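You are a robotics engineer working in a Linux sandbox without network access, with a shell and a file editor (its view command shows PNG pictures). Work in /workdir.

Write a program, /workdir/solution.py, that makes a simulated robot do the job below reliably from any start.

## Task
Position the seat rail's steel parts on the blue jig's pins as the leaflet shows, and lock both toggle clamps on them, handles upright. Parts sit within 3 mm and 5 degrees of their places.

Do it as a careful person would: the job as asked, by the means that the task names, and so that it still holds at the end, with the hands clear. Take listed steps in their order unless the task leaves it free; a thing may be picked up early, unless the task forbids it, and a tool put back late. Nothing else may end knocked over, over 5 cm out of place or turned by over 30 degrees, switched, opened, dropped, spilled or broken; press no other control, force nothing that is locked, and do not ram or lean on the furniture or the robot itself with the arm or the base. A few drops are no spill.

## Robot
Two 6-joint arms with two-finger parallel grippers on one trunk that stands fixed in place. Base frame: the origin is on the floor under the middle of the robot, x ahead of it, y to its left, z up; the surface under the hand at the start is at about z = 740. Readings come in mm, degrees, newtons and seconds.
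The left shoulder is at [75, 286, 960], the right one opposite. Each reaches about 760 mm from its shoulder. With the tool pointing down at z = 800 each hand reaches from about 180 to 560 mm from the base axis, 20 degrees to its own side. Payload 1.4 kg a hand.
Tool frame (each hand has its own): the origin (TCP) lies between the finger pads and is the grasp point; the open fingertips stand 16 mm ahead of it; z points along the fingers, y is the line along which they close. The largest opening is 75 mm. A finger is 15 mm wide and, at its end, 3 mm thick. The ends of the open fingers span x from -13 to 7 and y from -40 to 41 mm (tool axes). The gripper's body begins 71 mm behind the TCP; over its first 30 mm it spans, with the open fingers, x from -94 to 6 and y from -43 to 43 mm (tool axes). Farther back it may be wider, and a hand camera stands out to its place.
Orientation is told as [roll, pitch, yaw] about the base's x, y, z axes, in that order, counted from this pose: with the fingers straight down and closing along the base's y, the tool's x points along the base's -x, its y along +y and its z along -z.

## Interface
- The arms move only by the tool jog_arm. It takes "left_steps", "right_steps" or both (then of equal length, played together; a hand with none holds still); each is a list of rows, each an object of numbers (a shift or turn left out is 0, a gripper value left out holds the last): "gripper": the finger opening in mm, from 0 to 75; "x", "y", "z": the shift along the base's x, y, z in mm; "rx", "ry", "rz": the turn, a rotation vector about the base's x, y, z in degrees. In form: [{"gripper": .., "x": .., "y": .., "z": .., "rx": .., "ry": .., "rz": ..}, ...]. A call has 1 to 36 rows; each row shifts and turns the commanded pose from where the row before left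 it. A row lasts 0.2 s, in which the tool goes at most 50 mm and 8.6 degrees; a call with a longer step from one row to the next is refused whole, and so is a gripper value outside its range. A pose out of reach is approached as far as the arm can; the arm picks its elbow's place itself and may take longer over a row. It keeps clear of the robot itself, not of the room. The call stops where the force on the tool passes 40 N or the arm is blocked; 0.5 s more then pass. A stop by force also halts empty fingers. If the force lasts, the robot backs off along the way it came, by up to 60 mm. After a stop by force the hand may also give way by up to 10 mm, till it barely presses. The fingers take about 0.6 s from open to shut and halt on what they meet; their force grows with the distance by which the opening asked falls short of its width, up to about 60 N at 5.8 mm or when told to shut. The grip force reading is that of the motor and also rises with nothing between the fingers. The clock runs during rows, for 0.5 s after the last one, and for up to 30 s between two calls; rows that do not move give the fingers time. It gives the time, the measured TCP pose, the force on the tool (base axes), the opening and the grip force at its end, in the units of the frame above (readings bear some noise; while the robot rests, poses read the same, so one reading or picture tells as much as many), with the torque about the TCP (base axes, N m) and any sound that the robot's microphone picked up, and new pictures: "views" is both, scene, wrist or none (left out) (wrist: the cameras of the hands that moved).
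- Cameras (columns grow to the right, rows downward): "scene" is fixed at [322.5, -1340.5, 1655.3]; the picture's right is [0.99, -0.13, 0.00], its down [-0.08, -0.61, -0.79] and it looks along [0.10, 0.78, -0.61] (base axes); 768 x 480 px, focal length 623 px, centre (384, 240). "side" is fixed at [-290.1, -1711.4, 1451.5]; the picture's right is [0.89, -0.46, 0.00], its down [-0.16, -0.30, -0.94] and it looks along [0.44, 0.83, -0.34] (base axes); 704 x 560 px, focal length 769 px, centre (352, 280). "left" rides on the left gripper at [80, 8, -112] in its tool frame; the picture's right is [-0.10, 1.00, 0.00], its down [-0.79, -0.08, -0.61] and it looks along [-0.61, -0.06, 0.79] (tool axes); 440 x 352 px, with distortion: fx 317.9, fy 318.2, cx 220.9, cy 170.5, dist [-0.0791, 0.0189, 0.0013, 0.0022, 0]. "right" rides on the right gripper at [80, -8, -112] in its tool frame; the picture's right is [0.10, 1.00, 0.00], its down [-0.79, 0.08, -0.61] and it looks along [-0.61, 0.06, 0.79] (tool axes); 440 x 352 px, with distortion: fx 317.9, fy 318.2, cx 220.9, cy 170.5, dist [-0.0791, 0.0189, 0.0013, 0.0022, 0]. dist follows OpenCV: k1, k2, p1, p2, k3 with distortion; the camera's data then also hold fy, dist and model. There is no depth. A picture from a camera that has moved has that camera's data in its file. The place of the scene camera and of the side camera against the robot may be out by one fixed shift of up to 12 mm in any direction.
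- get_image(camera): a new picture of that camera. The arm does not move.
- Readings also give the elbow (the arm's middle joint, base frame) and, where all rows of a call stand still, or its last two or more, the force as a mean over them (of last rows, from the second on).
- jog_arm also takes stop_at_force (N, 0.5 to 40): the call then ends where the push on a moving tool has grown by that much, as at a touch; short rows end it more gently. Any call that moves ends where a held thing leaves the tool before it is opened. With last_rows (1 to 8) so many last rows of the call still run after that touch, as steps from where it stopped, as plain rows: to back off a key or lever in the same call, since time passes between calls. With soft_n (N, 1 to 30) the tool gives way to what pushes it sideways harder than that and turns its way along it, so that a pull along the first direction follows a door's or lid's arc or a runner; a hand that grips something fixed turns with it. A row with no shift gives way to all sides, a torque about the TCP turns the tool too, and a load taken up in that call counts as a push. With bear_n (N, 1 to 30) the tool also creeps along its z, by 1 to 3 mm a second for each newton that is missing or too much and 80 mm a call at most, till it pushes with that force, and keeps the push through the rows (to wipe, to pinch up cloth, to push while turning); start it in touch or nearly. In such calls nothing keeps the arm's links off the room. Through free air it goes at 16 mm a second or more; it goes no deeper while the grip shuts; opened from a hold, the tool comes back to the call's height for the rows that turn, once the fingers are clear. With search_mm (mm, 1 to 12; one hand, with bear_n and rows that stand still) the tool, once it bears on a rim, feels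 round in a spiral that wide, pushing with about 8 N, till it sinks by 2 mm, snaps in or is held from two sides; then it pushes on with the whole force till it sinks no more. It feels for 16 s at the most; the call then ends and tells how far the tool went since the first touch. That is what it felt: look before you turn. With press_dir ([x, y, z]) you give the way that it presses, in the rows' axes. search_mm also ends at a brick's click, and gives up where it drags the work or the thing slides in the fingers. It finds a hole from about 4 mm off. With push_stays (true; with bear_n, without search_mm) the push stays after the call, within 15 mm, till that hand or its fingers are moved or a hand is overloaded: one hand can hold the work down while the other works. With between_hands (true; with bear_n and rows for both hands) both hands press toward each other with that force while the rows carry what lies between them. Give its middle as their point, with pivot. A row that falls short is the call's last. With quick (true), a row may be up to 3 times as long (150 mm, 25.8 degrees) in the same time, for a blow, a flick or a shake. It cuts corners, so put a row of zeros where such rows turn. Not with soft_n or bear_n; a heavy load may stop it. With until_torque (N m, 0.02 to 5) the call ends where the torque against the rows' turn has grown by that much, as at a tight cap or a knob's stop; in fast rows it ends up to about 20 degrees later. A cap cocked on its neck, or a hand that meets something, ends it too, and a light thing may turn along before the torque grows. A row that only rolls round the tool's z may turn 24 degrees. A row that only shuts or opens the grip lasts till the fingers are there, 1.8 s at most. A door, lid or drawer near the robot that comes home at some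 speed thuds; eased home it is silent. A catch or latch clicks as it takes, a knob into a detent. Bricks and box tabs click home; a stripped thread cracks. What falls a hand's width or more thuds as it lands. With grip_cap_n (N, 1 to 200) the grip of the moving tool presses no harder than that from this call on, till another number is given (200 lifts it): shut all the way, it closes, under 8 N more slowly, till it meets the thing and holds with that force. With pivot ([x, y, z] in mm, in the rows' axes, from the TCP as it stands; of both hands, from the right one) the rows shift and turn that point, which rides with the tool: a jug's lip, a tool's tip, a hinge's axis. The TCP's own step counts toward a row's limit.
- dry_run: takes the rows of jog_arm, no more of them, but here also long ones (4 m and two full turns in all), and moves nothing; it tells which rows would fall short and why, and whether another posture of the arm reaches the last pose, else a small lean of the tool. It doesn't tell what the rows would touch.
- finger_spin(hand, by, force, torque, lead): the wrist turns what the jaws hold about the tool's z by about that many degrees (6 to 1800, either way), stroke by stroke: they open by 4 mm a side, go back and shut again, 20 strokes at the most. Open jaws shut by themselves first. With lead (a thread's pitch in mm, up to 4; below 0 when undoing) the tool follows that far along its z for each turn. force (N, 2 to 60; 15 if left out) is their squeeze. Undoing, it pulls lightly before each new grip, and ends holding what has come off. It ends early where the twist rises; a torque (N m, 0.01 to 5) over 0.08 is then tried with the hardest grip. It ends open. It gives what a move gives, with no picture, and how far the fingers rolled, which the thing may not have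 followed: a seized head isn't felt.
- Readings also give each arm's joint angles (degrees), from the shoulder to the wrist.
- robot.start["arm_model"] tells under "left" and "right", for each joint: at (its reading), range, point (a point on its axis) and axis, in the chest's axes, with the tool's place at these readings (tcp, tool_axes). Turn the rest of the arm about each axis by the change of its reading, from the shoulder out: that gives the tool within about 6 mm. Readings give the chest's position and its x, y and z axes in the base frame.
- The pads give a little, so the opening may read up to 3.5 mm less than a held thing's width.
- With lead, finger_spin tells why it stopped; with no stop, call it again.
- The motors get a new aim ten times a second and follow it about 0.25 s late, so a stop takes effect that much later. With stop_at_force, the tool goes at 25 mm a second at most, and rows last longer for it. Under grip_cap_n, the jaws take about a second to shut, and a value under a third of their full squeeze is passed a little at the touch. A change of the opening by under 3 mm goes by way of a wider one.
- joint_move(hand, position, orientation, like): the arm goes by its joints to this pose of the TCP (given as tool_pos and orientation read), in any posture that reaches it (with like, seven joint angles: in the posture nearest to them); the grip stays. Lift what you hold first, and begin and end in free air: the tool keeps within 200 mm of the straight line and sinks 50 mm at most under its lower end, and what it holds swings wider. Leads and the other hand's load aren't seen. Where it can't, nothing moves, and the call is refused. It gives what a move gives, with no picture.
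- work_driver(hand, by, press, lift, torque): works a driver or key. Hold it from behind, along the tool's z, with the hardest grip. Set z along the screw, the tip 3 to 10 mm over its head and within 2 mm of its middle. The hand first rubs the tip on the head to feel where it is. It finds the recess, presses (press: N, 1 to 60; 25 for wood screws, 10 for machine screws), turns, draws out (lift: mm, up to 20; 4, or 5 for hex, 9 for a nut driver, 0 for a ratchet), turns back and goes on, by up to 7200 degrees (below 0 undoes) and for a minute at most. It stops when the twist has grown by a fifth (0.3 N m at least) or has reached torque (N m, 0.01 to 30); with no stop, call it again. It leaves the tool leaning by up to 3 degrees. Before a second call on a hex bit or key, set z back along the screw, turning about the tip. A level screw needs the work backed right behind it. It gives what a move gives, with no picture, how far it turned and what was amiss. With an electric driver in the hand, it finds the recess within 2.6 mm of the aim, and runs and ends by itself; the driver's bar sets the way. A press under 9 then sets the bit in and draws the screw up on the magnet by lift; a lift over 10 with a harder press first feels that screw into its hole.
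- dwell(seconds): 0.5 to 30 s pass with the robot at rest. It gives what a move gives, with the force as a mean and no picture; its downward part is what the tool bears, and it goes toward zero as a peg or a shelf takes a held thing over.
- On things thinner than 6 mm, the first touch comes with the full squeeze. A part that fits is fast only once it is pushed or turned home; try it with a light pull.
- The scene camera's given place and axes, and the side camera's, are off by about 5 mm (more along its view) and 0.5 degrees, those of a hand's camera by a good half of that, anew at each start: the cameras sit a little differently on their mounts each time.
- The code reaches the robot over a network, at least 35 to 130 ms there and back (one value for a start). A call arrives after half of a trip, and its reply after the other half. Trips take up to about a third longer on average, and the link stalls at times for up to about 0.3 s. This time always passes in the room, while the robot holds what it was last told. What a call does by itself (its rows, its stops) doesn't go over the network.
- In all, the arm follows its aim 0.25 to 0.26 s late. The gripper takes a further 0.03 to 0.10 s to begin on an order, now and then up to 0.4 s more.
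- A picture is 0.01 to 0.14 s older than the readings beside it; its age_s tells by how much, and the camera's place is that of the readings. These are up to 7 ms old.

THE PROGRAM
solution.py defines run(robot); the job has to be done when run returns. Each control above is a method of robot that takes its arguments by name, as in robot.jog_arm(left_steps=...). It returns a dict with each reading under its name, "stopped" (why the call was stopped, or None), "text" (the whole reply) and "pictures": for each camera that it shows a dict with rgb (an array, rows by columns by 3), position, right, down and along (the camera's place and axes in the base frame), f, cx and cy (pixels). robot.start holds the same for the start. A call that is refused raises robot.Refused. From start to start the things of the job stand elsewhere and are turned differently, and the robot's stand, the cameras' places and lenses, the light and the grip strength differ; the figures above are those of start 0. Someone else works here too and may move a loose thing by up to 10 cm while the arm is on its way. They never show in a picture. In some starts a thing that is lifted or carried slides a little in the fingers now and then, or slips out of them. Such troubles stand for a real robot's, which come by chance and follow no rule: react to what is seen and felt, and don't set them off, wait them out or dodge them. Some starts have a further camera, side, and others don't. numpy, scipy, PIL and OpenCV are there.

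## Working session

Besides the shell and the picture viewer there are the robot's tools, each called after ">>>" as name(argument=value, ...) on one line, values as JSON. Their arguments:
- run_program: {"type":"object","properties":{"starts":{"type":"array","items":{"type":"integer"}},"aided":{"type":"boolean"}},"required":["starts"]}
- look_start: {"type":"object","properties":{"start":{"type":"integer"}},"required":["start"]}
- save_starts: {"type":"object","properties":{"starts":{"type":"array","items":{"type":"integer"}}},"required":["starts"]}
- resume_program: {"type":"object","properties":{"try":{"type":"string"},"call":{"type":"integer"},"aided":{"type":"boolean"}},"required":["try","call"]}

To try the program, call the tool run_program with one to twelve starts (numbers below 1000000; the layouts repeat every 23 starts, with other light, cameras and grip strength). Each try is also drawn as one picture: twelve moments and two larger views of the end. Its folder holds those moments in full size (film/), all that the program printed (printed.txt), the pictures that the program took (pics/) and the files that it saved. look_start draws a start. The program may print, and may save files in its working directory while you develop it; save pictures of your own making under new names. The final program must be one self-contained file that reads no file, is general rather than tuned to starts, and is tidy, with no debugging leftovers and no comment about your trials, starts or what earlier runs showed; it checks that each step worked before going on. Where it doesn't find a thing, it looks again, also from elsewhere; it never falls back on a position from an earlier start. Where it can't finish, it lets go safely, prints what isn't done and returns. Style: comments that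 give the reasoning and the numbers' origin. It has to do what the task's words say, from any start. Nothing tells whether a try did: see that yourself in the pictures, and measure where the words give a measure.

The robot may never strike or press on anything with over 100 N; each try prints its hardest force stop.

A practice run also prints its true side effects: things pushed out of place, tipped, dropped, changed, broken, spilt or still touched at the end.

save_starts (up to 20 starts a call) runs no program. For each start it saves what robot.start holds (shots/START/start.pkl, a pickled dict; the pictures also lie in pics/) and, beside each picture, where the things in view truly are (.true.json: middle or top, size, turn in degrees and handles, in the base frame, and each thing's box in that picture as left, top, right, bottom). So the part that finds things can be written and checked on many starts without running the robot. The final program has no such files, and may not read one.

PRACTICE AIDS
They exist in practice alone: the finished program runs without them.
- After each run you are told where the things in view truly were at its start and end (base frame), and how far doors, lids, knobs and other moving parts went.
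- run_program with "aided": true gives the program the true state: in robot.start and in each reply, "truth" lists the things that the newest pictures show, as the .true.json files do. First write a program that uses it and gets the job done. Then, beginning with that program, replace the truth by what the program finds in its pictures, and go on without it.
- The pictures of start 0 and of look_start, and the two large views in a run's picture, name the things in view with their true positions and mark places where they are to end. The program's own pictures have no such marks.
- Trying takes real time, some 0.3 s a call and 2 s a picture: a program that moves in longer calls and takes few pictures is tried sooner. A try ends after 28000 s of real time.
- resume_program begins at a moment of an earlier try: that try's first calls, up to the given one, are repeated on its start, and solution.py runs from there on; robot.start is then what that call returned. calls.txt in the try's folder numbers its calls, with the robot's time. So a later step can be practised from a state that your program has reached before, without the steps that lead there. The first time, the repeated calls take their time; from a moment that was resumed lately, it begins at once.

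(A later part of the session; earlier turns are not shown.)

```bash
cd /workdir; cat src/p5* src/p6*
```

```text
# ---------------------------------------------------------------------------- belief

class Thing:
    """A thing of the job. Its pose is that of its parent (the room, a hand or the jig), then
    its pivot, then an uncertain twist, then the rest."""

    def __init__(self, kind):
        self.kind, self.parent, self.pivot, self.rest = kind, None, np.eye(4), np.eye(4)
        self.known = False  # found, and not missed since
        self.sightings = 0  # plain views of it since it was found
        self.grip = self.origin = None  # how and where it was last taken
        self.tried = []  # the hands and grips that were tried on it where it lies
        self.fit = None  # its good fit in the newest picture, if there was one


class Belief:
    """A Kalman filter over the errors of the arms and cameras and the poses of the things."""

    # An arm's errors: the zeros of its joints, their yield to gravity, and a twist each at the
    # shoulder and the tool. Usual values (for the right arm) and spreads are from calibrating
    # both arms on the jig; the spreads have room to spare.
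    ARM_USUAL = np.r_[[0.0] * 6, 0.4, 0.15, 0.6, -0.55, 0, -0.3, -3.4, -0.12, -1.14, 0, 0.5, 0.5, -2.3, 0.14, -0.25, 0.3]
    ARM_SPREAD = np.r_[1, 1, 1, 3, 3, 3, [0.3] * 4, 10, 4, 3, 0.25, 0.25, 0.05, [1.0] * 3, [0.2] * 3]
    BACKLASH = 0.08  # of joint 1, which no weight holds to one side
    # What this model leaves; it is a new error after some 25 degrees of travel.
    DRIFT, DRIFT_TRAVEL = np.array([0.6, 0.6, 0.6, 0.15, 0.15, 0.15]), 25.0
    HAND_CAMERA = np.array([2.5, 2.5, 3.0, 0.3, 0.3, 0.3])
    ROOM_CAMERA = np.array([9.0, 9.0, 10.0, 0.5, 0.5, 0.5])

    def __init__(self, joints):
        self.x, self.P, self.slots = np.zeros(0), np.zeros((0, 0)), {}
        self.q, self.mounts, self.play = dict(joints), dict(MOUNT), dict.fromkeys(HANDS, 0.0)
        for hand in HANDS:
            self.renew((hand, "arm"), self.ARM_SPREAD)
            self.renew((hand, "drift"), self.DRIFT)
            self.renew((hand, "camera"), self.HAND_CAMERA)

    def renew(self, key, sigmas):
        """Forget all about one block of unknowns."""
        if key not in self.slots:
            self.slots[key] = np.arange(len(sigmas)) + len(self.x)
            self.x, self.P = np.pad(self.x, (0, len(sigmas))), np.pad(self.P, (0, len(sigmas)))
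        k = self.slots[key]
        self.x[k], self.P[k], self.P[:, k] = 0, 0, 0
        self.P[k, k] = np.square(sigmas)

    def loosen(self, key, sigmas):
        self.P[self.slots[key], self.slots[key]] += np.square(sigmas)

    def put(self, thing, T, sigmas, parent=None, pivot=None):
        """Begin anew with a thing at T in its parent's frame."""
        thing.parent, thing.pivot, thing.known = parent, T if pivot is None else pivot, True
        thing.rest = inv(thing.pivot) @ T
        self.renew(thing, sigmas)

    def add_camera(self, camera, picture):
        U, _, Vt = np.linalg.svd(np.c_[picture["right"], picture["down"], picture["along"]])
        self.mounts[camera] = pose(U @ Vt, picture["position"])
        self.renew((camera, "camera"), self.ROOM_CAMERA)

    def moved(self, hand, q):
        k, kept = self.slots[hand, "drift"], math.exp(-np.linalg.norm(q - self.q[hand]) / self.DRIFT_TRAVEL)
        self.play[hand] = np.clip(self.play[hand] + q[0] - self.q[hand][0], -self.BACKLASH, self.BACKLASH)
        self.q[hand] = q
        self.x[k] *= kept
        self.P[k] *= kept
        self.P[:, k] *= kept
        self.loosen((hand, "drift"), self.DRIFT * math.sqrt(1 - kept ** 2))

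    def tool(self, hand, q=None):
        """Where the fingers truly are when the motors read q."""
        q, e = self.q[hand] if q is None else q, self.ARM_USUAL + self.x[self.slots[hand, "arm"]]
        true = q + e[:6] + np.concatenate([[-self.play[hand]], e[6:10] * (levers(q) - (1.2, 1, 0.2, 0)), [0]])
        s = SIDE[hand]
        mirror, shoulder = np.array([1, s, 1, s, 1, s]), shift(60, -300 * s, 960)
        return (shoulder @ twist(e[10:16] * mirror) @ inv(shoulder) @ forward(hand, true)
                @ twist(e[16:] * mirror + self.x[self.slots[hand, "drift"]]))

    def joints(self, hand, T):
        """What the motors have to read for the fingers to be at T truly."""
        q = inverse(hand, T)
        for _ in range(2 if leeway(q) > HOPELESS else 0):
            q = inverse(hand, forward(hand, q) @ inv(self.tool(hand, q)) @ T)
        return q

    def camera(self, name):
        mount = self.mounts[name] @ twist(self.x[self.slots[name, "camera"]])
        return self.tool(name) @ mount if name in HANDS else mount

    def place(self, thing):
        """The pose in the room of a thing, or of a hand by its name."""
        if thing is None or thing in HANDS:
            return np.eye(4) if thing is None else self.tool(thing)
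        return self.place(thing.parent) @ thing.pivot @ twist(self.x[self.slots[thing]]) @ thing.rest

    def unknowns(self, thing):
        if thing is None or thing in HANDS:
            return [] if thing is None else [(thing, "arm"), (thing, "drift")]
        return [thing] + self.unknowns(thing.parent)

    def seen_from(self, camera, thing):
        """A thing's pose in a camera's frame, and how it twists with each unknown."""
        ends = [set(self.unknowns(camera if camera in HANDS else None)), set(self.unknowns(thing))]
        T, J = inv(self.camera(camera)) @ self.place(thing), np.zeros((6, len(self.x)))
        for key in (ends[0] ^ ends[1]) | {(camera, "camera")}:
            for i in self.slots[key]:
                self.x[i] += 0.01
                J[:, i] = untwist(inv(self.camera(camera) @ T) @ self.place(thing)) / 0.01
                self.x[i] -= 0.01
        return T, J

    def sight(self, view, thing, kind, blockers=(), doubt=None):
        """Fit a thing about where it is believed to be, or within a further doubt; None if it is out of view."""
        T, J = self.seen_from(view.camera, thing)
        # A fit is never better than the wire model: 0.2 mm across the view, 0.3 % of the distance along it.
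        line = T[:3, :3].T @ carry(T, kind.wire.points.mean(0))
        floor = np.diag([0.2] * 3 + [0.1] * 3) ** 2
        floor[:3, :3] += np.outer(line, line) * 0.003 ** 2
        extra = 0 if doubt is None else J[:, self.slots[thing]] * np.square(doubt) @ J[:, self.slots[thing]].T
        fit = match(view, kind, T, J @ self.P @ J.T + floor + extra, blockers)
        if fit is not None:
            fit.floor, fit.doubt = floor, doubt
        return fit

    def learn(self, camera, thing, fit):
        """The filter's update from a fit."""
        if fit.doubt is not None:
            self.loosen(thing, fit.doubt)
        T, J = self.seen_from(camera, thing)
        S, error = J @ self.P @ J.T + fit.floor, untwist(inv(T) @ fit.pose)
        gain = self.P @ J.T @ np.linalg.inv(S)
        self.x += gain @ error
        if np.abs(error[3:]).max() > 1:  # so large a step isn't linear; make up for it
            aim = fit.pose @ twist(-fit.floor @ np.linalg.solve(S, error))
            T, J = self.seen_from(camera, thing)
            S = J @ self.P @ J.T + fit.floor
            gain = self.P @ J.T @ np.linalg.inv(S)
            self.x += gain @ untwist(inv(T) @ aim)
        self.P -= gain @ (S - np.linalg.inv(np.linalg.inv(S) + fit.information)) @ gain.T
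        self.P = (self.P + self.P.T) / 2


# ---------------------------------------------------------------------------- motion

FIRM = 200  # as a limit for the grip, in newtons: none


class Setback(Exception):
    """A step didn't work out; it may when tried again."""


class Slip(Setback):
    """The robot felt a part leave its fingers."""


class Arm:
    """Drives one arm by its joints, in the angles that its motors read."""

    # A moving joint trails its command by this much, and joints 2 to 5 by more with the weight
    # that their gears bear (measured by going to and fro in many postures).
    FRICTION, GEARING = np.array([0.38, 0.43, 0.43, 0.6, 0.63, 0.73]), np.array([0.85, 0.5, 0.25, 0])
    # Fading swings, from well over the friction to well under it, in two rows each.
    SWINGS = (np.linspace(1.35, 0.5, 8) * (-1) ** np.arange(8)).repeat(2)[:, None]
    SAG = np.array([0, -0.25, -0.05, -0.08, 0, 0])  # what a command usually needs on top of the joints' goal
    STIFFNESS = np.array([80, 80, 80, 10, 10, 10])  # N m per radian, from how far the joints yield to a part's weight

    def __init__(self, robot, hand):
        self.robot, self.hand = robot, hand
        self.on_move = lambda hand, q: None
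        self.note(robot.start)
        self.sag = self.SAG.copy()
        self.aim = self.q + self.sag  # the command, which the rows add to
        self.load = None  # the weight in the fingers, and its centre in the tool frame

    def note(self, reply):
        self.q, self.gap = read_joints(reply, self.hand), reply[self.hand + "_finger_gap"]
        self.angles = [float(angle) for angle in reply[self.hand + "_joint angles"]]
        self.on_move(self.hand, self.q)

    def anchor(self):
        """Make sure that the robot's command is the aim: rows only add to it, and it may have dropped some."""
        T = forward(self.hand, self.aim)
        R = T[:3, :3] @ DOWN
        angles = np.degrees([math.atan2(R[2, 1], R[2, 2]), -math.asin(R[2, 0]), math.atan2(R[1, 0], R[0, 0])])
        with contextlib.suppress(self.robot.Refused):  # the next steps still go by what is measured
            self.note(self.robot.joint_move(hand=self.hand, position=T[:3, 3].tolist(), orientation=angles.tolist(), like=self.angles))

    def friction(self, q):
        return self.FRICTION + np.pad(self.GEARING * np.abs(levers(q)), 1)

    def bias(self, q):
        """What a command needs on top of q to hold the arm there, with its load."""
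        if self.load is None:
            return self.sag
        weight, centre = self.load
        heights = np.array([carry(forward(self.hand, q + step), centre)[2] for step in np.eye(7, 6) * np.degrees(0.01)])
        torques = weight * (heights[:6] - heights[6]) / 0.01 / 1000
        return self.sag + np.degrees(torques / self.STIFFNESS)

    def play(self, aims, gap=None, **options):
        """Send joint commands as rows, cut to the longest step that a row may take."""
        path = [self.aim]
        for aim in aims:
            step = untwist(inv(forward(self.hand, path[-1])) @ forward(self.hand, aim))
            pieces = int(max(np.linalg.norm(step[:3]) / 46, np.linalg.norm(step[3:]) / 8)) + 1
            path.extend(np.linspace(path[-1], aim, pieces + 1)[1:])
        for first in range(0, len(path) - 1, 36):
            piece, rows = path[first:first + 37], []
            for A, B in itertools.pairwise(forward(self.hand, q) for q in piece):
                values = np.r_[B[:3, 3] - A[:3, 3], untwist(B @ inv(A))[3:]]
                rows.append(dict(zip(("x", "y", "z", "rx", "ry", "rz"), map(float, values))))
            if gap is not None:
                rows[0]["gripper"] = float(gap)
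            try:
                reply = self.robot.jog_arm(**{self.hand + "_steps": rows}, **options)
            except self.robot.Refused as refusal:
                raise Setback(str(refusal)) from refusal
            self.note(reply)
            self.aim = piece[-1]
            if reply["stopped"] or "out of reach" in reply["text"]:  # the robot has dropped the rest of its command
                self.aim = self.q + self.bias(self.q)
                self.anchor()
                if reply["stopped"]:
                    raise (Slip if "left the tool" in reply["stopped"] else Setback)(reply["stopped"])
                break

    def glide(self, path, gap=None):
        """Go through waypoints (joints, speed), easing in and out of each leg and leading each joint by its friction."""
        aims, q = [], self.q
        for goal, speed in path:
            poses = [forward(self.hand, q + (goal - q) * i / 4) for i in range(5)]
            steps = np.array([untwist(inv(A) @ B) for A, B in zip(poses, poses[1:])])
            # Full speed is 36 mm or 6.5 degrees a row; faster, the soft arm swings past its goal.
            length = 4 * max(np.linalg.norm(steps[:, :3], axis=1).max() / 36, np.linalg.norm(steps[:, 3:], axis=1).max() / 6.5) / speed
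            count = math.ceil(length + min(3.0, 2.5 * math.sqrt(length)))
            pace = np.minimum(np.minimum(np.arange(count), np.arange(count)[::-1]) + 1, 4)
            way = np.clip((goal - q) / 0.3, -1, 1)
            leg = [at + self.bias(at) + way * self.friction(at) for at in q + np.outer(np.cumsum(pace) / pace.sum(), goal - q)]
            if aims and len(aims) + len(leg) > 32:
                self.play(aims, gap)
                aims = []
            aims, q = aims + leg, goal
        self.play(aims + [aims[-1], aims[-1], q + self.bias(q)], gap)

    def nudge(self, goal, shake=False):
        """A small move. The command goes past the goal by the friction and returns to it, so no force is left.

        That is good to about 2 mm. Shaking works the friction out of the joints and is three times as exact."""
        bias, friction = self.bias(goal), self.friction(goal)
        aims = self.q + np.outer((0.5, 1, 1), goal - self.q) + np.clip((goal - self.q) / 0.3, -1, 1) * friction
        # One joint swings against its neighbours, which keeps the tool within some 2 mm sideways.
        against = np.arange(6) == (2 if goal[2] > 45 else 3)
        swings = goal + self.SWINGS * np.where(against, -friction, friction) if shake else []
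        self.play(np.array([*aims, *swings, goal]) + bias)

    def home_in(self, goal):
        """In free air, what is still amiss after shaking is the arm's sag in this posture."""
        self.nudge(goal, shake=True)
        self.sag = (self.sag + 0.3 * np.clip(goal - self.q, -1, 1)).clip(-0.7, 0.7)

    def grip(self, gap, force=FIRM):
        """Move the fingers with the arm slack, leaving any load to what it rests on."""
        self.load = None
        self.play([self.q + self.sag] * 5, gap, grip_cap_n=force)
```

```bash
cd /workdir; cat src/p8*
```

```text
# -------------------------------------------------------------------------- planning

BLOCKED = 1000.0  # the cost of what can't be done; the farther from possible, the more is added


def ranked(options):
    """The possible ones of some (cost, ...) tuples, cheapest first."""
    return sorted((option for option in options if option[0] < BLOCKED), key=lambda option: option[0])


class Grip:
    """One way to hold a part: the tool's pose in the part's frame, and the jaws' openings."""

    def __init__(self, tool, pinch):
        self.pose, self.pinch, self.cost = tool, pinch, 0.0
        self.coming, self.way = tool, UP  # the pose before the jaws close, and the way out from there
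        # To come, to hold and to leave.
        self.wide, self.shut, self.free = min(abs(pinch.width + 14), 75), 0 if pinch.width > 0 else 75, min(abs(pinch.width + 7), 75)

    @classmethod
    def shaped(cls, kind, pinch, at, pitch, skew=0.0, lean=0.0, slant=0.0, higher=0.0):
        """A pinch in the frame at, pitched about the closing axis and coming at a slant between the pads."""
        askew = pose(rz(skew) @ rx(lean))
        tool = pose(ry(-pitch) @ DOWN, (0, 0, higher + HALF_TIP * abs(math.sin(math.radians(pitch))))) @ shift(*-FINGERTIP)
        grip = cls(at @ tool, pinch)
        grip.coming, grip.way = at @ askew @ tool, (at @ askew)[:3, :3] @ ry(slant) @ UP
        # Pitched fingers that close across a long part hold it at a corner only, about which its weight can swing it.
        grip.cost = (pinch.cost + (pitch / (12 if kind.body.radius > 100 and pinch.axis else 30)) ** 2 + (kind.weight * pinch.spot[1] / 70) ** 2
                     + abs(skew) / 6 + abs(lean) / 3 + abs(slant) / 20 + higher)
        return grip

    def like(self, other):
        """Whether two grips are within some 20 degrees of each other."""
        return np.abs(self.pose - other.pose)[:3, :3].max() < 0.36

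    def fits(self, kind):
        """Whether the hand keeps off the part, with the jaws set to pass it by 3 mm a side."""
        def clear(tool, gap):
            return clearance(kind.body, inv(tool), hand_balls(gap)) > 0.5

        for width in self.pinch.width + np.array([14, 22, 32, 44, 58]):
            if width * self.pinch.width > 0 and width <= 75 and clear(self.coming, abs(width - 6)):
                self.wide = abs(width)
                return clear(self.coming, self.wide) and clear(self.pose, self.free)
        return False


def pinchings(kind):
    """Each pinch with its frame in each of the part's symmetric turns, with the hand either way round."""
    found = {}
    for pinch, turn, flip in itertools.product(kind.pinches, kind.turns, (0, 180)):
        at = turn @ pose(rz(pinch.axis + flip), pinch.spot)
        found.setdefault(tuple(at.round(2).flat), (pinch, at))
    return list(found.values())


GRIPS = {kind: [grip for pinch, at in pinchings(kind) for pitch in pinch.pitches
                if (grip := Grip.shaped(kind, pinch, at, pitch)).fits(kind) or pinch.in_holes] for kind, _ in STEPS}


class Space:
    """The obstacles for one arm. For plans, the other arm is taken to be parked, as it will be."""

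    FAR = 60.0  # no distance beyond this matters
    LEVERS = np.radians([600, 600, 480, 280, 220, 150])  # mm that a degree of each joint moves the hand at most
    HALT, EFFORT = 80.0, 200  # what the halt at a waypoint costs, in mm of travel; how many legs are tested at most
    RAISED = np.array([10.0, 90.0, 65.0, 90.0])  # joints 2 to 5 with the hand high over the table and drawn in
    PARKED = np.array([-25.0, -9.0, 98.0, 86.0, 90.0, 0.0])  # beside the shoulder, the fingertips 280 mm over the table

    def __init__(self, room, hand, skip=(), plan=True, slack=0.0):
        """slack: how much of the usual room to spare (mm, and degrees at the joints) a plan may have lost since it was made."""
        self.belief, self.hand, self.slack = room.belief, hand, slack
        solids = room.solids(skip=[room.held(hand), *skip]) + [(SHELF, np.eye(4))]
        if not room.jig.known:  # stay over anything as tall as the clamps
            solids.append((Body([box(160, 900, -900, 900, TABLE_Z, TABLE_Z + 190)]), np.eye(4)))
        if not room.leaflet.known:  # and out of the far half of the table
            solids.append((Body([box(520, 900, -900, 900, TABLE_Z, TABLE_Z + 280)]), np.eye(4)))
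        self.solids = [(body, inv(T), carry(T, body.middle)) for body, T in solids]
        other = HANDS[hand == HANDS[0]]
        q = self.PARKED if plan else self.belief.q[other]
        self.other = np.vstack([carry_balls(self.belief.tool(other, q), ROUGH_BALLS), link_balls(other, q)])

    def gaps(self, q, cloud):
        """The distances of the hand's cloud, and of the forearm, from each obstacle near them."""
        links, points = link_balls(self.hand, q), carry(self.belief.tool(self.hand, q), cloud[:, :3])
        arms = np.vstack([self.other, links[:12]])
        gaps = [(cdist(points, arms[:, :3]) - arms[:, 3] - cloud[:, 3:]).min(), (points[:, 2] - cloud[:, 3]).min() - TABLE_Z,
                clearance(SHELF, inv(forward(self.hand, q)), cloud)]  # the robot itself goes by what its motors read
        points, radii = np.vstack([points, links[12:, :3]]), np.concatenate([cloud[:, 3], links[12:, 3]])
        low, high = (points - radii[:, None]).min(0), (points + radii[:, None]).max(0)
        for body, into, middle in self.solids:
            if np.linalg.norm(middle - middle.clip(low, high)) < body.radius + self.FAR:
                local = carry(into, points)
                near = np.linalg.norm(local - local.clip(body.low, body.high), axis=1) - radii < self.FAR
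                gaps.append((body.distance(local[near]) - radii[near]).min(initial=self.FAR))
        return np.minimum(gaps, self.FAR)

    def cost(self, poses, cloud, margin=1.0):
        """How awkward it is to have the tool at these poses."""
        joints = []
        for T in poses:
            joints.append(self.belief.joints(self.hand, T))
            if leeway(joints[-1]) < 1 - self.slack:
                return BLOCKED + self.FAR - leeway(joints[-1])
        worst = 0.0
        for q in joints:
            gaps = self.gaps(q, cloud)
            if gaps.min() < margin - self.slack:
                return BLOCKED + margin - gaps.min()
            # The straighter the elbow, the less exactly the arm comes to rest.
            worst = max(worst, 4 * np.exp(-gaps / 4).sum() + 3 * math.exp(-leeway(q) / 5) + 4 * math.exp((JOINT_MIN[2] - q[2]) / 12))
        return worst

    def waypoints(self, near, far, room):
        """Joints that may lead away from one end of a way: above it, beside it, drawn in and partly turned."""
        here = forward(self.hand, near)
        steps = [(0, 0, 35), (0, 0, 80), (0, 0, 130)] + [rz(angle) @ (90, 0, 15) for angle in range(0, 360, 45)]
        nodes = [inverse(self.hand, shift(*step) @ here) for step in steps]
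        for up, drawn, rolled, swung in RANDOM.random((20, 4)) ** (1, 1.5, 2, 3):
            q = inverse(self.hand, shift(z=180 * up) @ here)
            q[1:5] += (self.RAISED - q[1:5]) * drawn
            q[[0, 5]] += (far - q)[[0, 5]] * (swung, rolled)
            nodes.append(q)
        # Out of a tight corner, each next one is the roomiest and highest of some small random steps.
        q = near
        while len(nodes) < 43 and room(q) < 40:
            trials = (q + RANDOM.normal(0, 18, (14, 6)) / self.LEVERS).clip(JOINT_MIN, JOINT_MAX)
            q = max(trials, key=lambda trial: min(room(trial), 2 * room((q + trial) / 2)) + 0.2 * forward(self.hand, trial)[2, 3])
            nodes.append(q)
        return np.clip(nodes, JOINT_MIN, JOINT_MAX)

    def route(self, goal, cloud, margin):
        """A short way to the goal, as (joints, the least room on the leg to them); None if there is none.

        Each millimetre with less room than the margin costs a toll, and 14 mm less is too little."""
        known = {}

        def room(q):
            return known.get(q.tobytes()) or known.setdefault(q.tobytes(), self.gaps(q, cloud).min())

        def toll(gap):
            return 1 + 20 * np.square(np.maximum(margin - gap, 0) / 14)

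        def leg(a, b):
            """The cost of a leg and its least room. It is halved until nothing can lie between the tested spots."""
            pieces, cost, tightest = [(a, b)], self.HALT, self.FAR
            for a, b in pieces:
                gaps, length = np.array([room(a), room(b)]), np.abs(b - a) @ self.LEVERS
                if (tightest := min(tightest, *gaps)) < least:
                    return 0, tightest
                if length > max(8, 1.2 * gaps.min(), gaps.sum() - 1.2 * margin):
                    pieces += [(a, (a + b) / 2), ((a + b) / 2, b)]
                else:
                    cost += np.linalg.norm((b - a) * self.LEVERS) * toll(gaps).mean()
            return cost, tightest

        start = self.belief.q[self.hand]
        least, nodes, legs = min(margin - 14, room(start) - 1.5, room(goal) - 1.5), [start, goal], {}
        for rounds in range(self.EFFORT):
            # Legs are tested only when the cheapest chain needs them, with ever less hope in long and tight ones.
            if rounds in (1, self.EFFORT // 2) and not 0 < legs[0, 1][0] < 2 * self.HALT + np.linalg.norm((goal - start) * self.LEVERS):
                nodes += [q for ends in ((start, goal), (goal, start)) for q in self.waypoints(*ends, room) if room(q) > least]
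            gaps, lengths = np.array([room(q) for q in nodes]), cdist(nodes * self.LEVERS, nodes * self.LEVERS)
            risk = lengths / np.add.outer(gaps, gaps).clip(5)
            costs = self.HALT + lengths * (np.add.outer(toll(gaps), toll(gaps)) / 6 + 2 / 3 + rounds * (0.01 + risk / 200))
            for (i, j), (cost, _) in legs.items():
                costs[i, j] = costs[j, i] = cost
            onward, chain = dijkstra(costs, indices=1, return_predecessors=True)[1], [0]
            while chain[-1] > 1 or len(chain) == 1:
                chain.append(onward[chain[-1]])
            if chain[-1] != 1:
                continue
            links = [tuple(sorted(link)) for link in itertools.pairwise(chain)]
            untested = max((link for link in links if link not in legs), key=lambda link: risk[link], default=None)
            if untested is None:
                return [(nodes[k], legs[link][1]) for k, link in zip(chain[1:], links)]
            legs[untested] = leg(*(nodes[k] for k in untested))
        return None


class Planner:
    """Chooses grips, places to set a part down on the way, and places to look from."""

    DETOUR = 6.0  # setting a part down and taking it anew is worth it only to avoid a very tight or stretched move
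    TIGHT = 8.0  # a grip that costs more has under 2 mm or 2 degrees to spare, or is far from plain
    RISK = 20.0  # of taking a part up to the jig, or 500 mm over the table, by its sloping faces
    SPACING = 15.0  # between a part that is set down and its neighbours
    SPOTS = np.array([lying(*spot) for spot in RANDOM.uniform((200, -560, 0), (640, 560, 360), (12000, 3))])

    def __init__(self, room):
        self.room, self.belief = room, room.belief

    def pose_of(self, place):
        return self.room.place(place.jig) @ place.pose

    def rise(self, kind, T):
        """How far a part at T is lifted straight up: clear of the pins' tips on the jig, else clear of its
        neighbours, as far as the robot's shelf over it allows."""
        local, points = inv(self.room.place(self.room.jig)) @ T, carry(T, kind.skin)
        if np.all(np.abs(local[:2, 3]) < JIG.body.high[:2]):
            return max(35.0, LONG_TIP + 18 - local[2, 3])
        under = SHELF.distance(points * (1, 1, 0) + SHELF.middle * UP) < 8
        return (SHELF.low[2] - 5 - points[under, 2]).clip(15, 35).min(initial=35.0)

    def stance(self, space, kind, T, grip, taking):
        """The cost of taking or leaving a part at T with a grip, with the way out from there."""
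        tool, way, rise = (*((grip.coming, grip.way) if taking else (grip.pose, UP)), self.rise(kind, T))
        frames = [T @ shift(*way * height) for height in np.linspace(0, rise, int(rise / 17) + 1)]
        cost = space.cost([frame @ tool for frame in frames], hand_balls(grip.wide if taking else grip.free))
        if cost < BLOCKED and way[2] < 0.99:  # at a slant, the part itself may meet something
            cost = max(cost, space.cost([frame @ tool for frame in frames[1:]], balls(carry(inv(tool), kind.skin), 0)))
        return cost

    def odd_grips(self, spaces, kind, T):
        """For a part that is far off or hemmed in: grips that come askew, leaning or at a slant, bred from random ones."""
        choices = [(hand, pinch, at) for hand in HANDS for pinch, at in pinchings(kind) if not pinch.in_holes]

        def trial(choice, genes):
            (hand, pinch, at), genes = choice, genes.clip(-1, 1)
            grip = Grip.shaped(kind, pinch, at, *(genes * (45, pinch.skew, pinch.skew / 2, 60, 2) + (9, 0, 0, 0, 2)))
            spare = leeway(self.belief.joints(hand, T @ grip.coming))
            if spare < 1:
                return BLOCKED + Space.FAR - spare, choice, genes, grip
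            cost = self.stance(spaces[hand], kind, T, grip, True) if grip.fits(kind) else 2 * BLOCKED
            return cost + grip.cost * (1 if cost < BLOCKED else 0.1), choice, genes, grip

        # Each choice keeps its own best, so that a near miss doesn't crowd out the others.
        best = [min((trial(choice, RANDOM.uniform(-1, 1, 5)) for _ in range(40)), key=lambda entry: entry[0]) for choice in choices]
        for kept, stride in ((12, 0.5), (8, 0.4), (5, 0.25), (3, 0.15), (3, 0.08)):
            best = sorted(best, key=lambda entry: entry[0])[:kept]
            for k, _ in itertools.product(range(len(best)), range(40)):
                _, choice, genes, _ = best[k]
                best[k] = min(best[k], trial(choice, genes + RANDOM.normal(0, stride, 5) * (RANDOM.random(5) < 0.5)), key=lambda entry: entry[0])
        return [(cost, choice[0], grip) for cost, choice, _, grip in ranked(best)]

    def next_move(self, parts):
        """The best next move toward getting one of these parts onto the jig: (cost, part, hand, grip, place)."""
        room = self.room
        for odd in (False, True):
            moves = ranked(move for part in parts for move in self.moves(part, odd))
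            if moves:
                return moves[0]
        # Other loose parts may be in the way. Then one of them is laid aside first.
        for part in [part for part in parts if part.parent not in HANDS]:
            others = [other for other in room.loose() if other is not part]
            for _, _, _, grip, place in self.moves(part, True, ignore=others):
                there, hand = self.pose_of(place), hand_balls(grip.wide)
                needed = np.vstack([carry_balls(room.place(part) @ grip.coming, hand), carry_balls(there @ grip.pose, hand),
                                    balls(carry(there, part.kind.skin), self.SPACING - 5)])
                for other in others:
                    if clearance(other.kind.body, room.place(other), needed) < 5:
                        for move in self.moves(other, True, aside=needed):
                            return move
        raise Setback(f"no way to move the {parts[0].kind.name} is within reach")

    def moves(self, part, odd, ignore=(), aside=None):
        """The best move of a part, if it has one: to its place, or else, or if it is to go aside from a cloud, on the table."""
        room, kind, here = self.room, part.kind, self.room.place(part)
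        spaces = {hand: Space(room, hand, skip=[part, *ignore]) for hand in HANDS}
        plain = [(hand, grip) for hand in HANDS for grip in GRIPS[kind]]
        if part.parent in HANDS:
            starts = [(0.0, part.parent, Grip(inv(here) @ self.belief.tool(part.parent), part.grip.pinch))]
        else:
            starts = ranked((grip.cost + self.stance(spaces[hand], kind, here, grip, True), hand, grip) for hand, grip in plain)
            if not (starts and starts[0][0] < self.TIGHT):
                starts = ranked(starts + self.odd_grips(spaces, kind, here)) if odd else []
            # What has failed once may well fail again.
            starts = ranked((cost + 3 * sum(hand == used and grip.like(old) for used, old in part.tried), hand, grip) for cost, hand, grip in starts)
        if not starts:
            return []

        goals, known = [Place(place.pose @ turn, place.jig, place.through) for place in room.vacant(kind) for turn in kind.turns], {}

        def finish(hand, grip):
            """The cost of leaving the part at the best of its places. Symmetric grips come to the same poses there."""
            keys = [(hand, *(goal.pose @ grip.pose).round(1).flat) for goal in goals]
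            for key, goal in zip(keys, goals):
                if key not in known:
                    known[key] = self.stance(spaces[hand], kind, self.pose_of(goal), grip, False) + self.RISK * grip.pinch.sloping
            return min(zip(map(known.get, keys), goals), key=lambda end: end[0])

        options, to_go = [], np.array([finish(hand, grip)[0] for hand, grip in plain])
        for cost, hand, grip in starts if aside is None else []:
            more, goal = finish(hand, grip)
            options.append((cost + more, hand, grip, goal))
        if not any(option[0] < starts[0][0] + self.DETOUR + to_go.min() for option in options):
            options += self.detours(part, spaces, starts, plain, to_go, *self.free_spots(part, ignore, aside))
        return [(cost, part, *rest) for cost, *rest in ranked(options)[:1]]

    def detours(self, part, spaces, starts, plain, ends, spots, crowding):
        """A move to a spot on the table from which other grips, by way of one more spot at most, get the part to its place."""
        kind, here, grips = part.kind, self.room.place(part), [start[1:] for start in starts] + plain
        # The cost of each grip at each spot is guessed from its reach, and worked out when the best chain needs it.
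        spare = np.array([leeway(inverse(hand, spots @ grip.pose)) for hand, grip in grips])
        table, exact = np.where(spare > 0, 3 + 6 * np.exp(-spare.clip(0) / 8), BLOCKED), np.zeros(spare.shape, bool)
        first, own = (np.array(costs)[:, None] for costs in ([start[0] for start in starts], [grip.cost for _, grip in plain]))
        distance = np.linalg.norm(spots[:, :3, 3] - here[:3, 3], axis=1)
        halt = self.DETOUR * (1 + 2 * crowding) + distance / 300
        first = first + np.outer([grip.pinch.sloping for _, _, grip in starts], self.RISK * distance / 500)
        for rounds in range(400 if len(spots) else 0):
            guess = table + ~exact * (rounds / 100)  # ever less hope in the untried
            lay, take = guess[:len(starts)] + halt, guess[len(starts):]
            last = own + take + ends[:, None]
            second = take + halt + last.min(0)
            onward = own + take + np.minimum(ends, second.min(1))[:, None]
            total = first + lay + onward.min(0)
            start, spot = np.unravel_index(total.argmin(), total.shape)
            if total[start, spot] >= BLOCKED:
                break
            k = onward[:, spot].argmin()
            chain = [(start, spot), (len(starts) + k, spot)]
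            if second[k].min() < ends[k]:
                chain += [(len(starts) + k, second[k].argmin()), (len(starts) + last[:, second[k].argmin()].argmin(), second[k].argmin())]
            link = next((link for link in chain if not exact[link]), None)
            if link is None:
                return [(total[start, spot], *grips[start], Place(spots[spot]))]
            hand, grip = grips[link[0]]
            table[link], exact[link] = self.stance(spaces[hand], kind, spots[link[1]], grip, link[0] >= len(starts)), True
        return []

    def free_spots(self, part, ignore, aside):
        """Poses on the table that are clear of a cloud and of all but the ignored things, and how many of those lie on each."""
        room, body = self.room, part.kind.body
        skin, spots = part.kind.skin[::3], self.SPOTS
        # A part may overhang the known table a little.
        corners = (inv(room.place(room.jig)) @ spots @ np.c_[0.5 * box(*np.c_[body.low, body.high].flat), np.ones(8)].T)[:, :2]
        spots = spots[((corners > room.ground[0, :, None]) & (corners < room.ground[1, :, None])).all((1, 2))]

        def touch(other, T):
            local = inv(T) @ spots
            near = other.distance(local[:, :3, 3]) < body.radius + 2 * self.SPACING
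            points = local[near, :3] @ np.c_[skin, np.ones(len(skin))].T
            near[near] = [other.distance(cloud.T).min() < self.SPACING for cloud in points]
            return near

        for solid in room.solids(skip=[part, *ignore]) + [(SHELF, shift(z=TABLE_Z - SHELF.middle[2]))]:  # nor under the shelf
            spots = spots[~touch(*solid)]
        spots = spots[:1500]
        if aside is not None:
            spots = spots[[clearance(body, spot, aside) > self.SPACING for spot in spots]]
        return spots, sum(touch(other.kind.body, room.place(other)) for other in ignore)

    def swing(self, clamp, axle):
        """How to take a clamp's handle and swing it up: (hand, the tool's pose on the axle for each angle of the handle)."""
        now, options = self.room.angle(clamp, axle), []
        at_axle = self.room.place(self.room.jig) @ axle
        spaces, cloud = {hand: Space(self.room, hand, skip=[clamp]) for hand in HANDS}, hand_balls(HANDLE + 14)

        def tool(angle, roll, pitch):
            return pose(rx(-angle)) @ shift(z=HANDLE_AT) @ pose(rz(roll) @ ry(-pitch) @ DOWN) @ shift(*-PINCH)

        def cost(hand, angle, roll, pitch):
            T = at_axle @ tool(angle, roll, pitch)
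            if leeway(inverse(hand, T)) < HOPELESS or clearance(CLAMP.body, inv(tool(0, roll, pitch)), cloud) < 3:
                return BLOCKED
            return spaces[hand].cost([T @ shift(z=-back) for back in (0, 40)], cloud, 8)

        # The pads let the round handle turn about their closing axis, but not gladly: the less, the better.
        for hand, roll in itertools.product(HANDS, range(0, 360, 15)):
            firsts, lasts = (ranked((cost(hand, angle, roll, pitch), pitch) for pitch in range(-100, 101, 10)) for angle in (now, 0))
            options += [(a + b + ((first - last) / 50) ** 2, hand, roll, first, last) for a, first in firsts for b, last in lasts]
        for _, hand, roll, first, last in ranked(options):
            def arc(angle):
                return tool(angle, roll, np.interp(angle, (0, max(now, 1)), (last, first)))

            if spaces[hand].cost([at_axle @ arc(angle) for angle in np.linspace(-5, now, 9)], cloud, 8) < BLOCKED:
                return hand, arc
        raise Setback("a clamp's handle is out of reach")

    def viewpoints(self, hand, thing, R, distance, margin):
        """Joints that show a thing, with the tool about that far off and turned about as R."""
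        room, space, cloud = self.room, Space(self.room, hand), hand_balls(75)
        here, others = room.place(thing), room.solids(skip=[thing])
        for spread in np.linspace(0, 1.5, 150):
            turned = twist(np.r_[0, 0, 0, RANDOM.normal(0, spread, 3) * (20, 20, 50)])[:3, :3] @ R
            # The free part of the picture, beyond the fingers, lies about a ray 23 degrees from the tool's axis.
            ahead = distance + 100 * spread * RANDOM.random()
            T = pose(turned, carry(here, thing.kind.centre) - turned @ (min(0, 33 - 0.42 * ahead), 0, ahead))
            if space.cost([T], cloud, margin) < BLOCKED:
                C = inv(T @ MOUNT[hand])
                if Trace(room.lenses[hand], thing.kind, C @ here, [(body, C @ S) for body, S in others]).share > 0.45:
                    yield self.belief.joints(hand, T)

    def lookouts(self, wanted, hands, margin):
        """Poses of either hand, best first, by how much of the wanted cells they show: (hand, joints)."""
        room, options, wanted = self.room, [], wanted + 1e-9
        for body, T in room.solids(skip=[part for part in room.parts if part.sightings < 2]):
            wanted = wanted * np.where(body.distance(carry(inv(T), room.CELLS + (0, 0, 5))) < 10, 1e-3, 1)
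        cells, wanted = room.CELLS[wanted > 0.02 * wanted.max()], wanted[wanted > 0.02 * wanted.max()]
        for hand in hands:
            space, view = Space(room, hand), room.lenses[hand]
            for _ in range(120):
                point = cells[RANDOM.choice(len(cells), p=wanted / wanted.sum())]
                heading = math.degrees(math.atan2(point[1] + 300 * SIDE[hand], point[0] - 60))
                R = rz(heading + RANDOM.uniform(-110, 110)) @ ry(RANDOM.uniform(-35, 35)) @ DOWN
                T = pose(R, point - R @ (MOUNT[hand][:3, 3] + RANDOM.uniform(300, 480) * np.array([-0.4, 0, 0.92])))
                q = self.belief.joints(hand, T)
                if leeway(q) > 2 and space.gaps(q, hand_balls(75)).min() > margin:
                    C = T @ MOUNT[hand]
                    seen = carry(inv(C), cells)
                    # A cell counts if a part on it would be in view whole, and near enough to be told.
                    shown = np.all([view.shows(seen + step) for step in ((30, 30, 0), (-30, -30, 0), (30, -30, 0), (-30, 30, 0))], axis=0)
                    shown &= np.linalg.norm(seen, axis=1) < room.NEAR - 10
                    for body, into, _ in space.solids:
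                        if body.radius > 150 and shown.any():
                            shown[shown] = ~body.hides(carry(into, C[:3, 3]), carry(into, cells[shown] + (0, 0, 5)))
                    effort = np.linalg.norm((q - self.belief.q[hand]) * Space.LEVERS)
                    options.append((wanted @ shown / (1 + effort / 2000), hand, q))
        return [option[1:] for option in sorted(options, key=lambda option: -option[0])]
```

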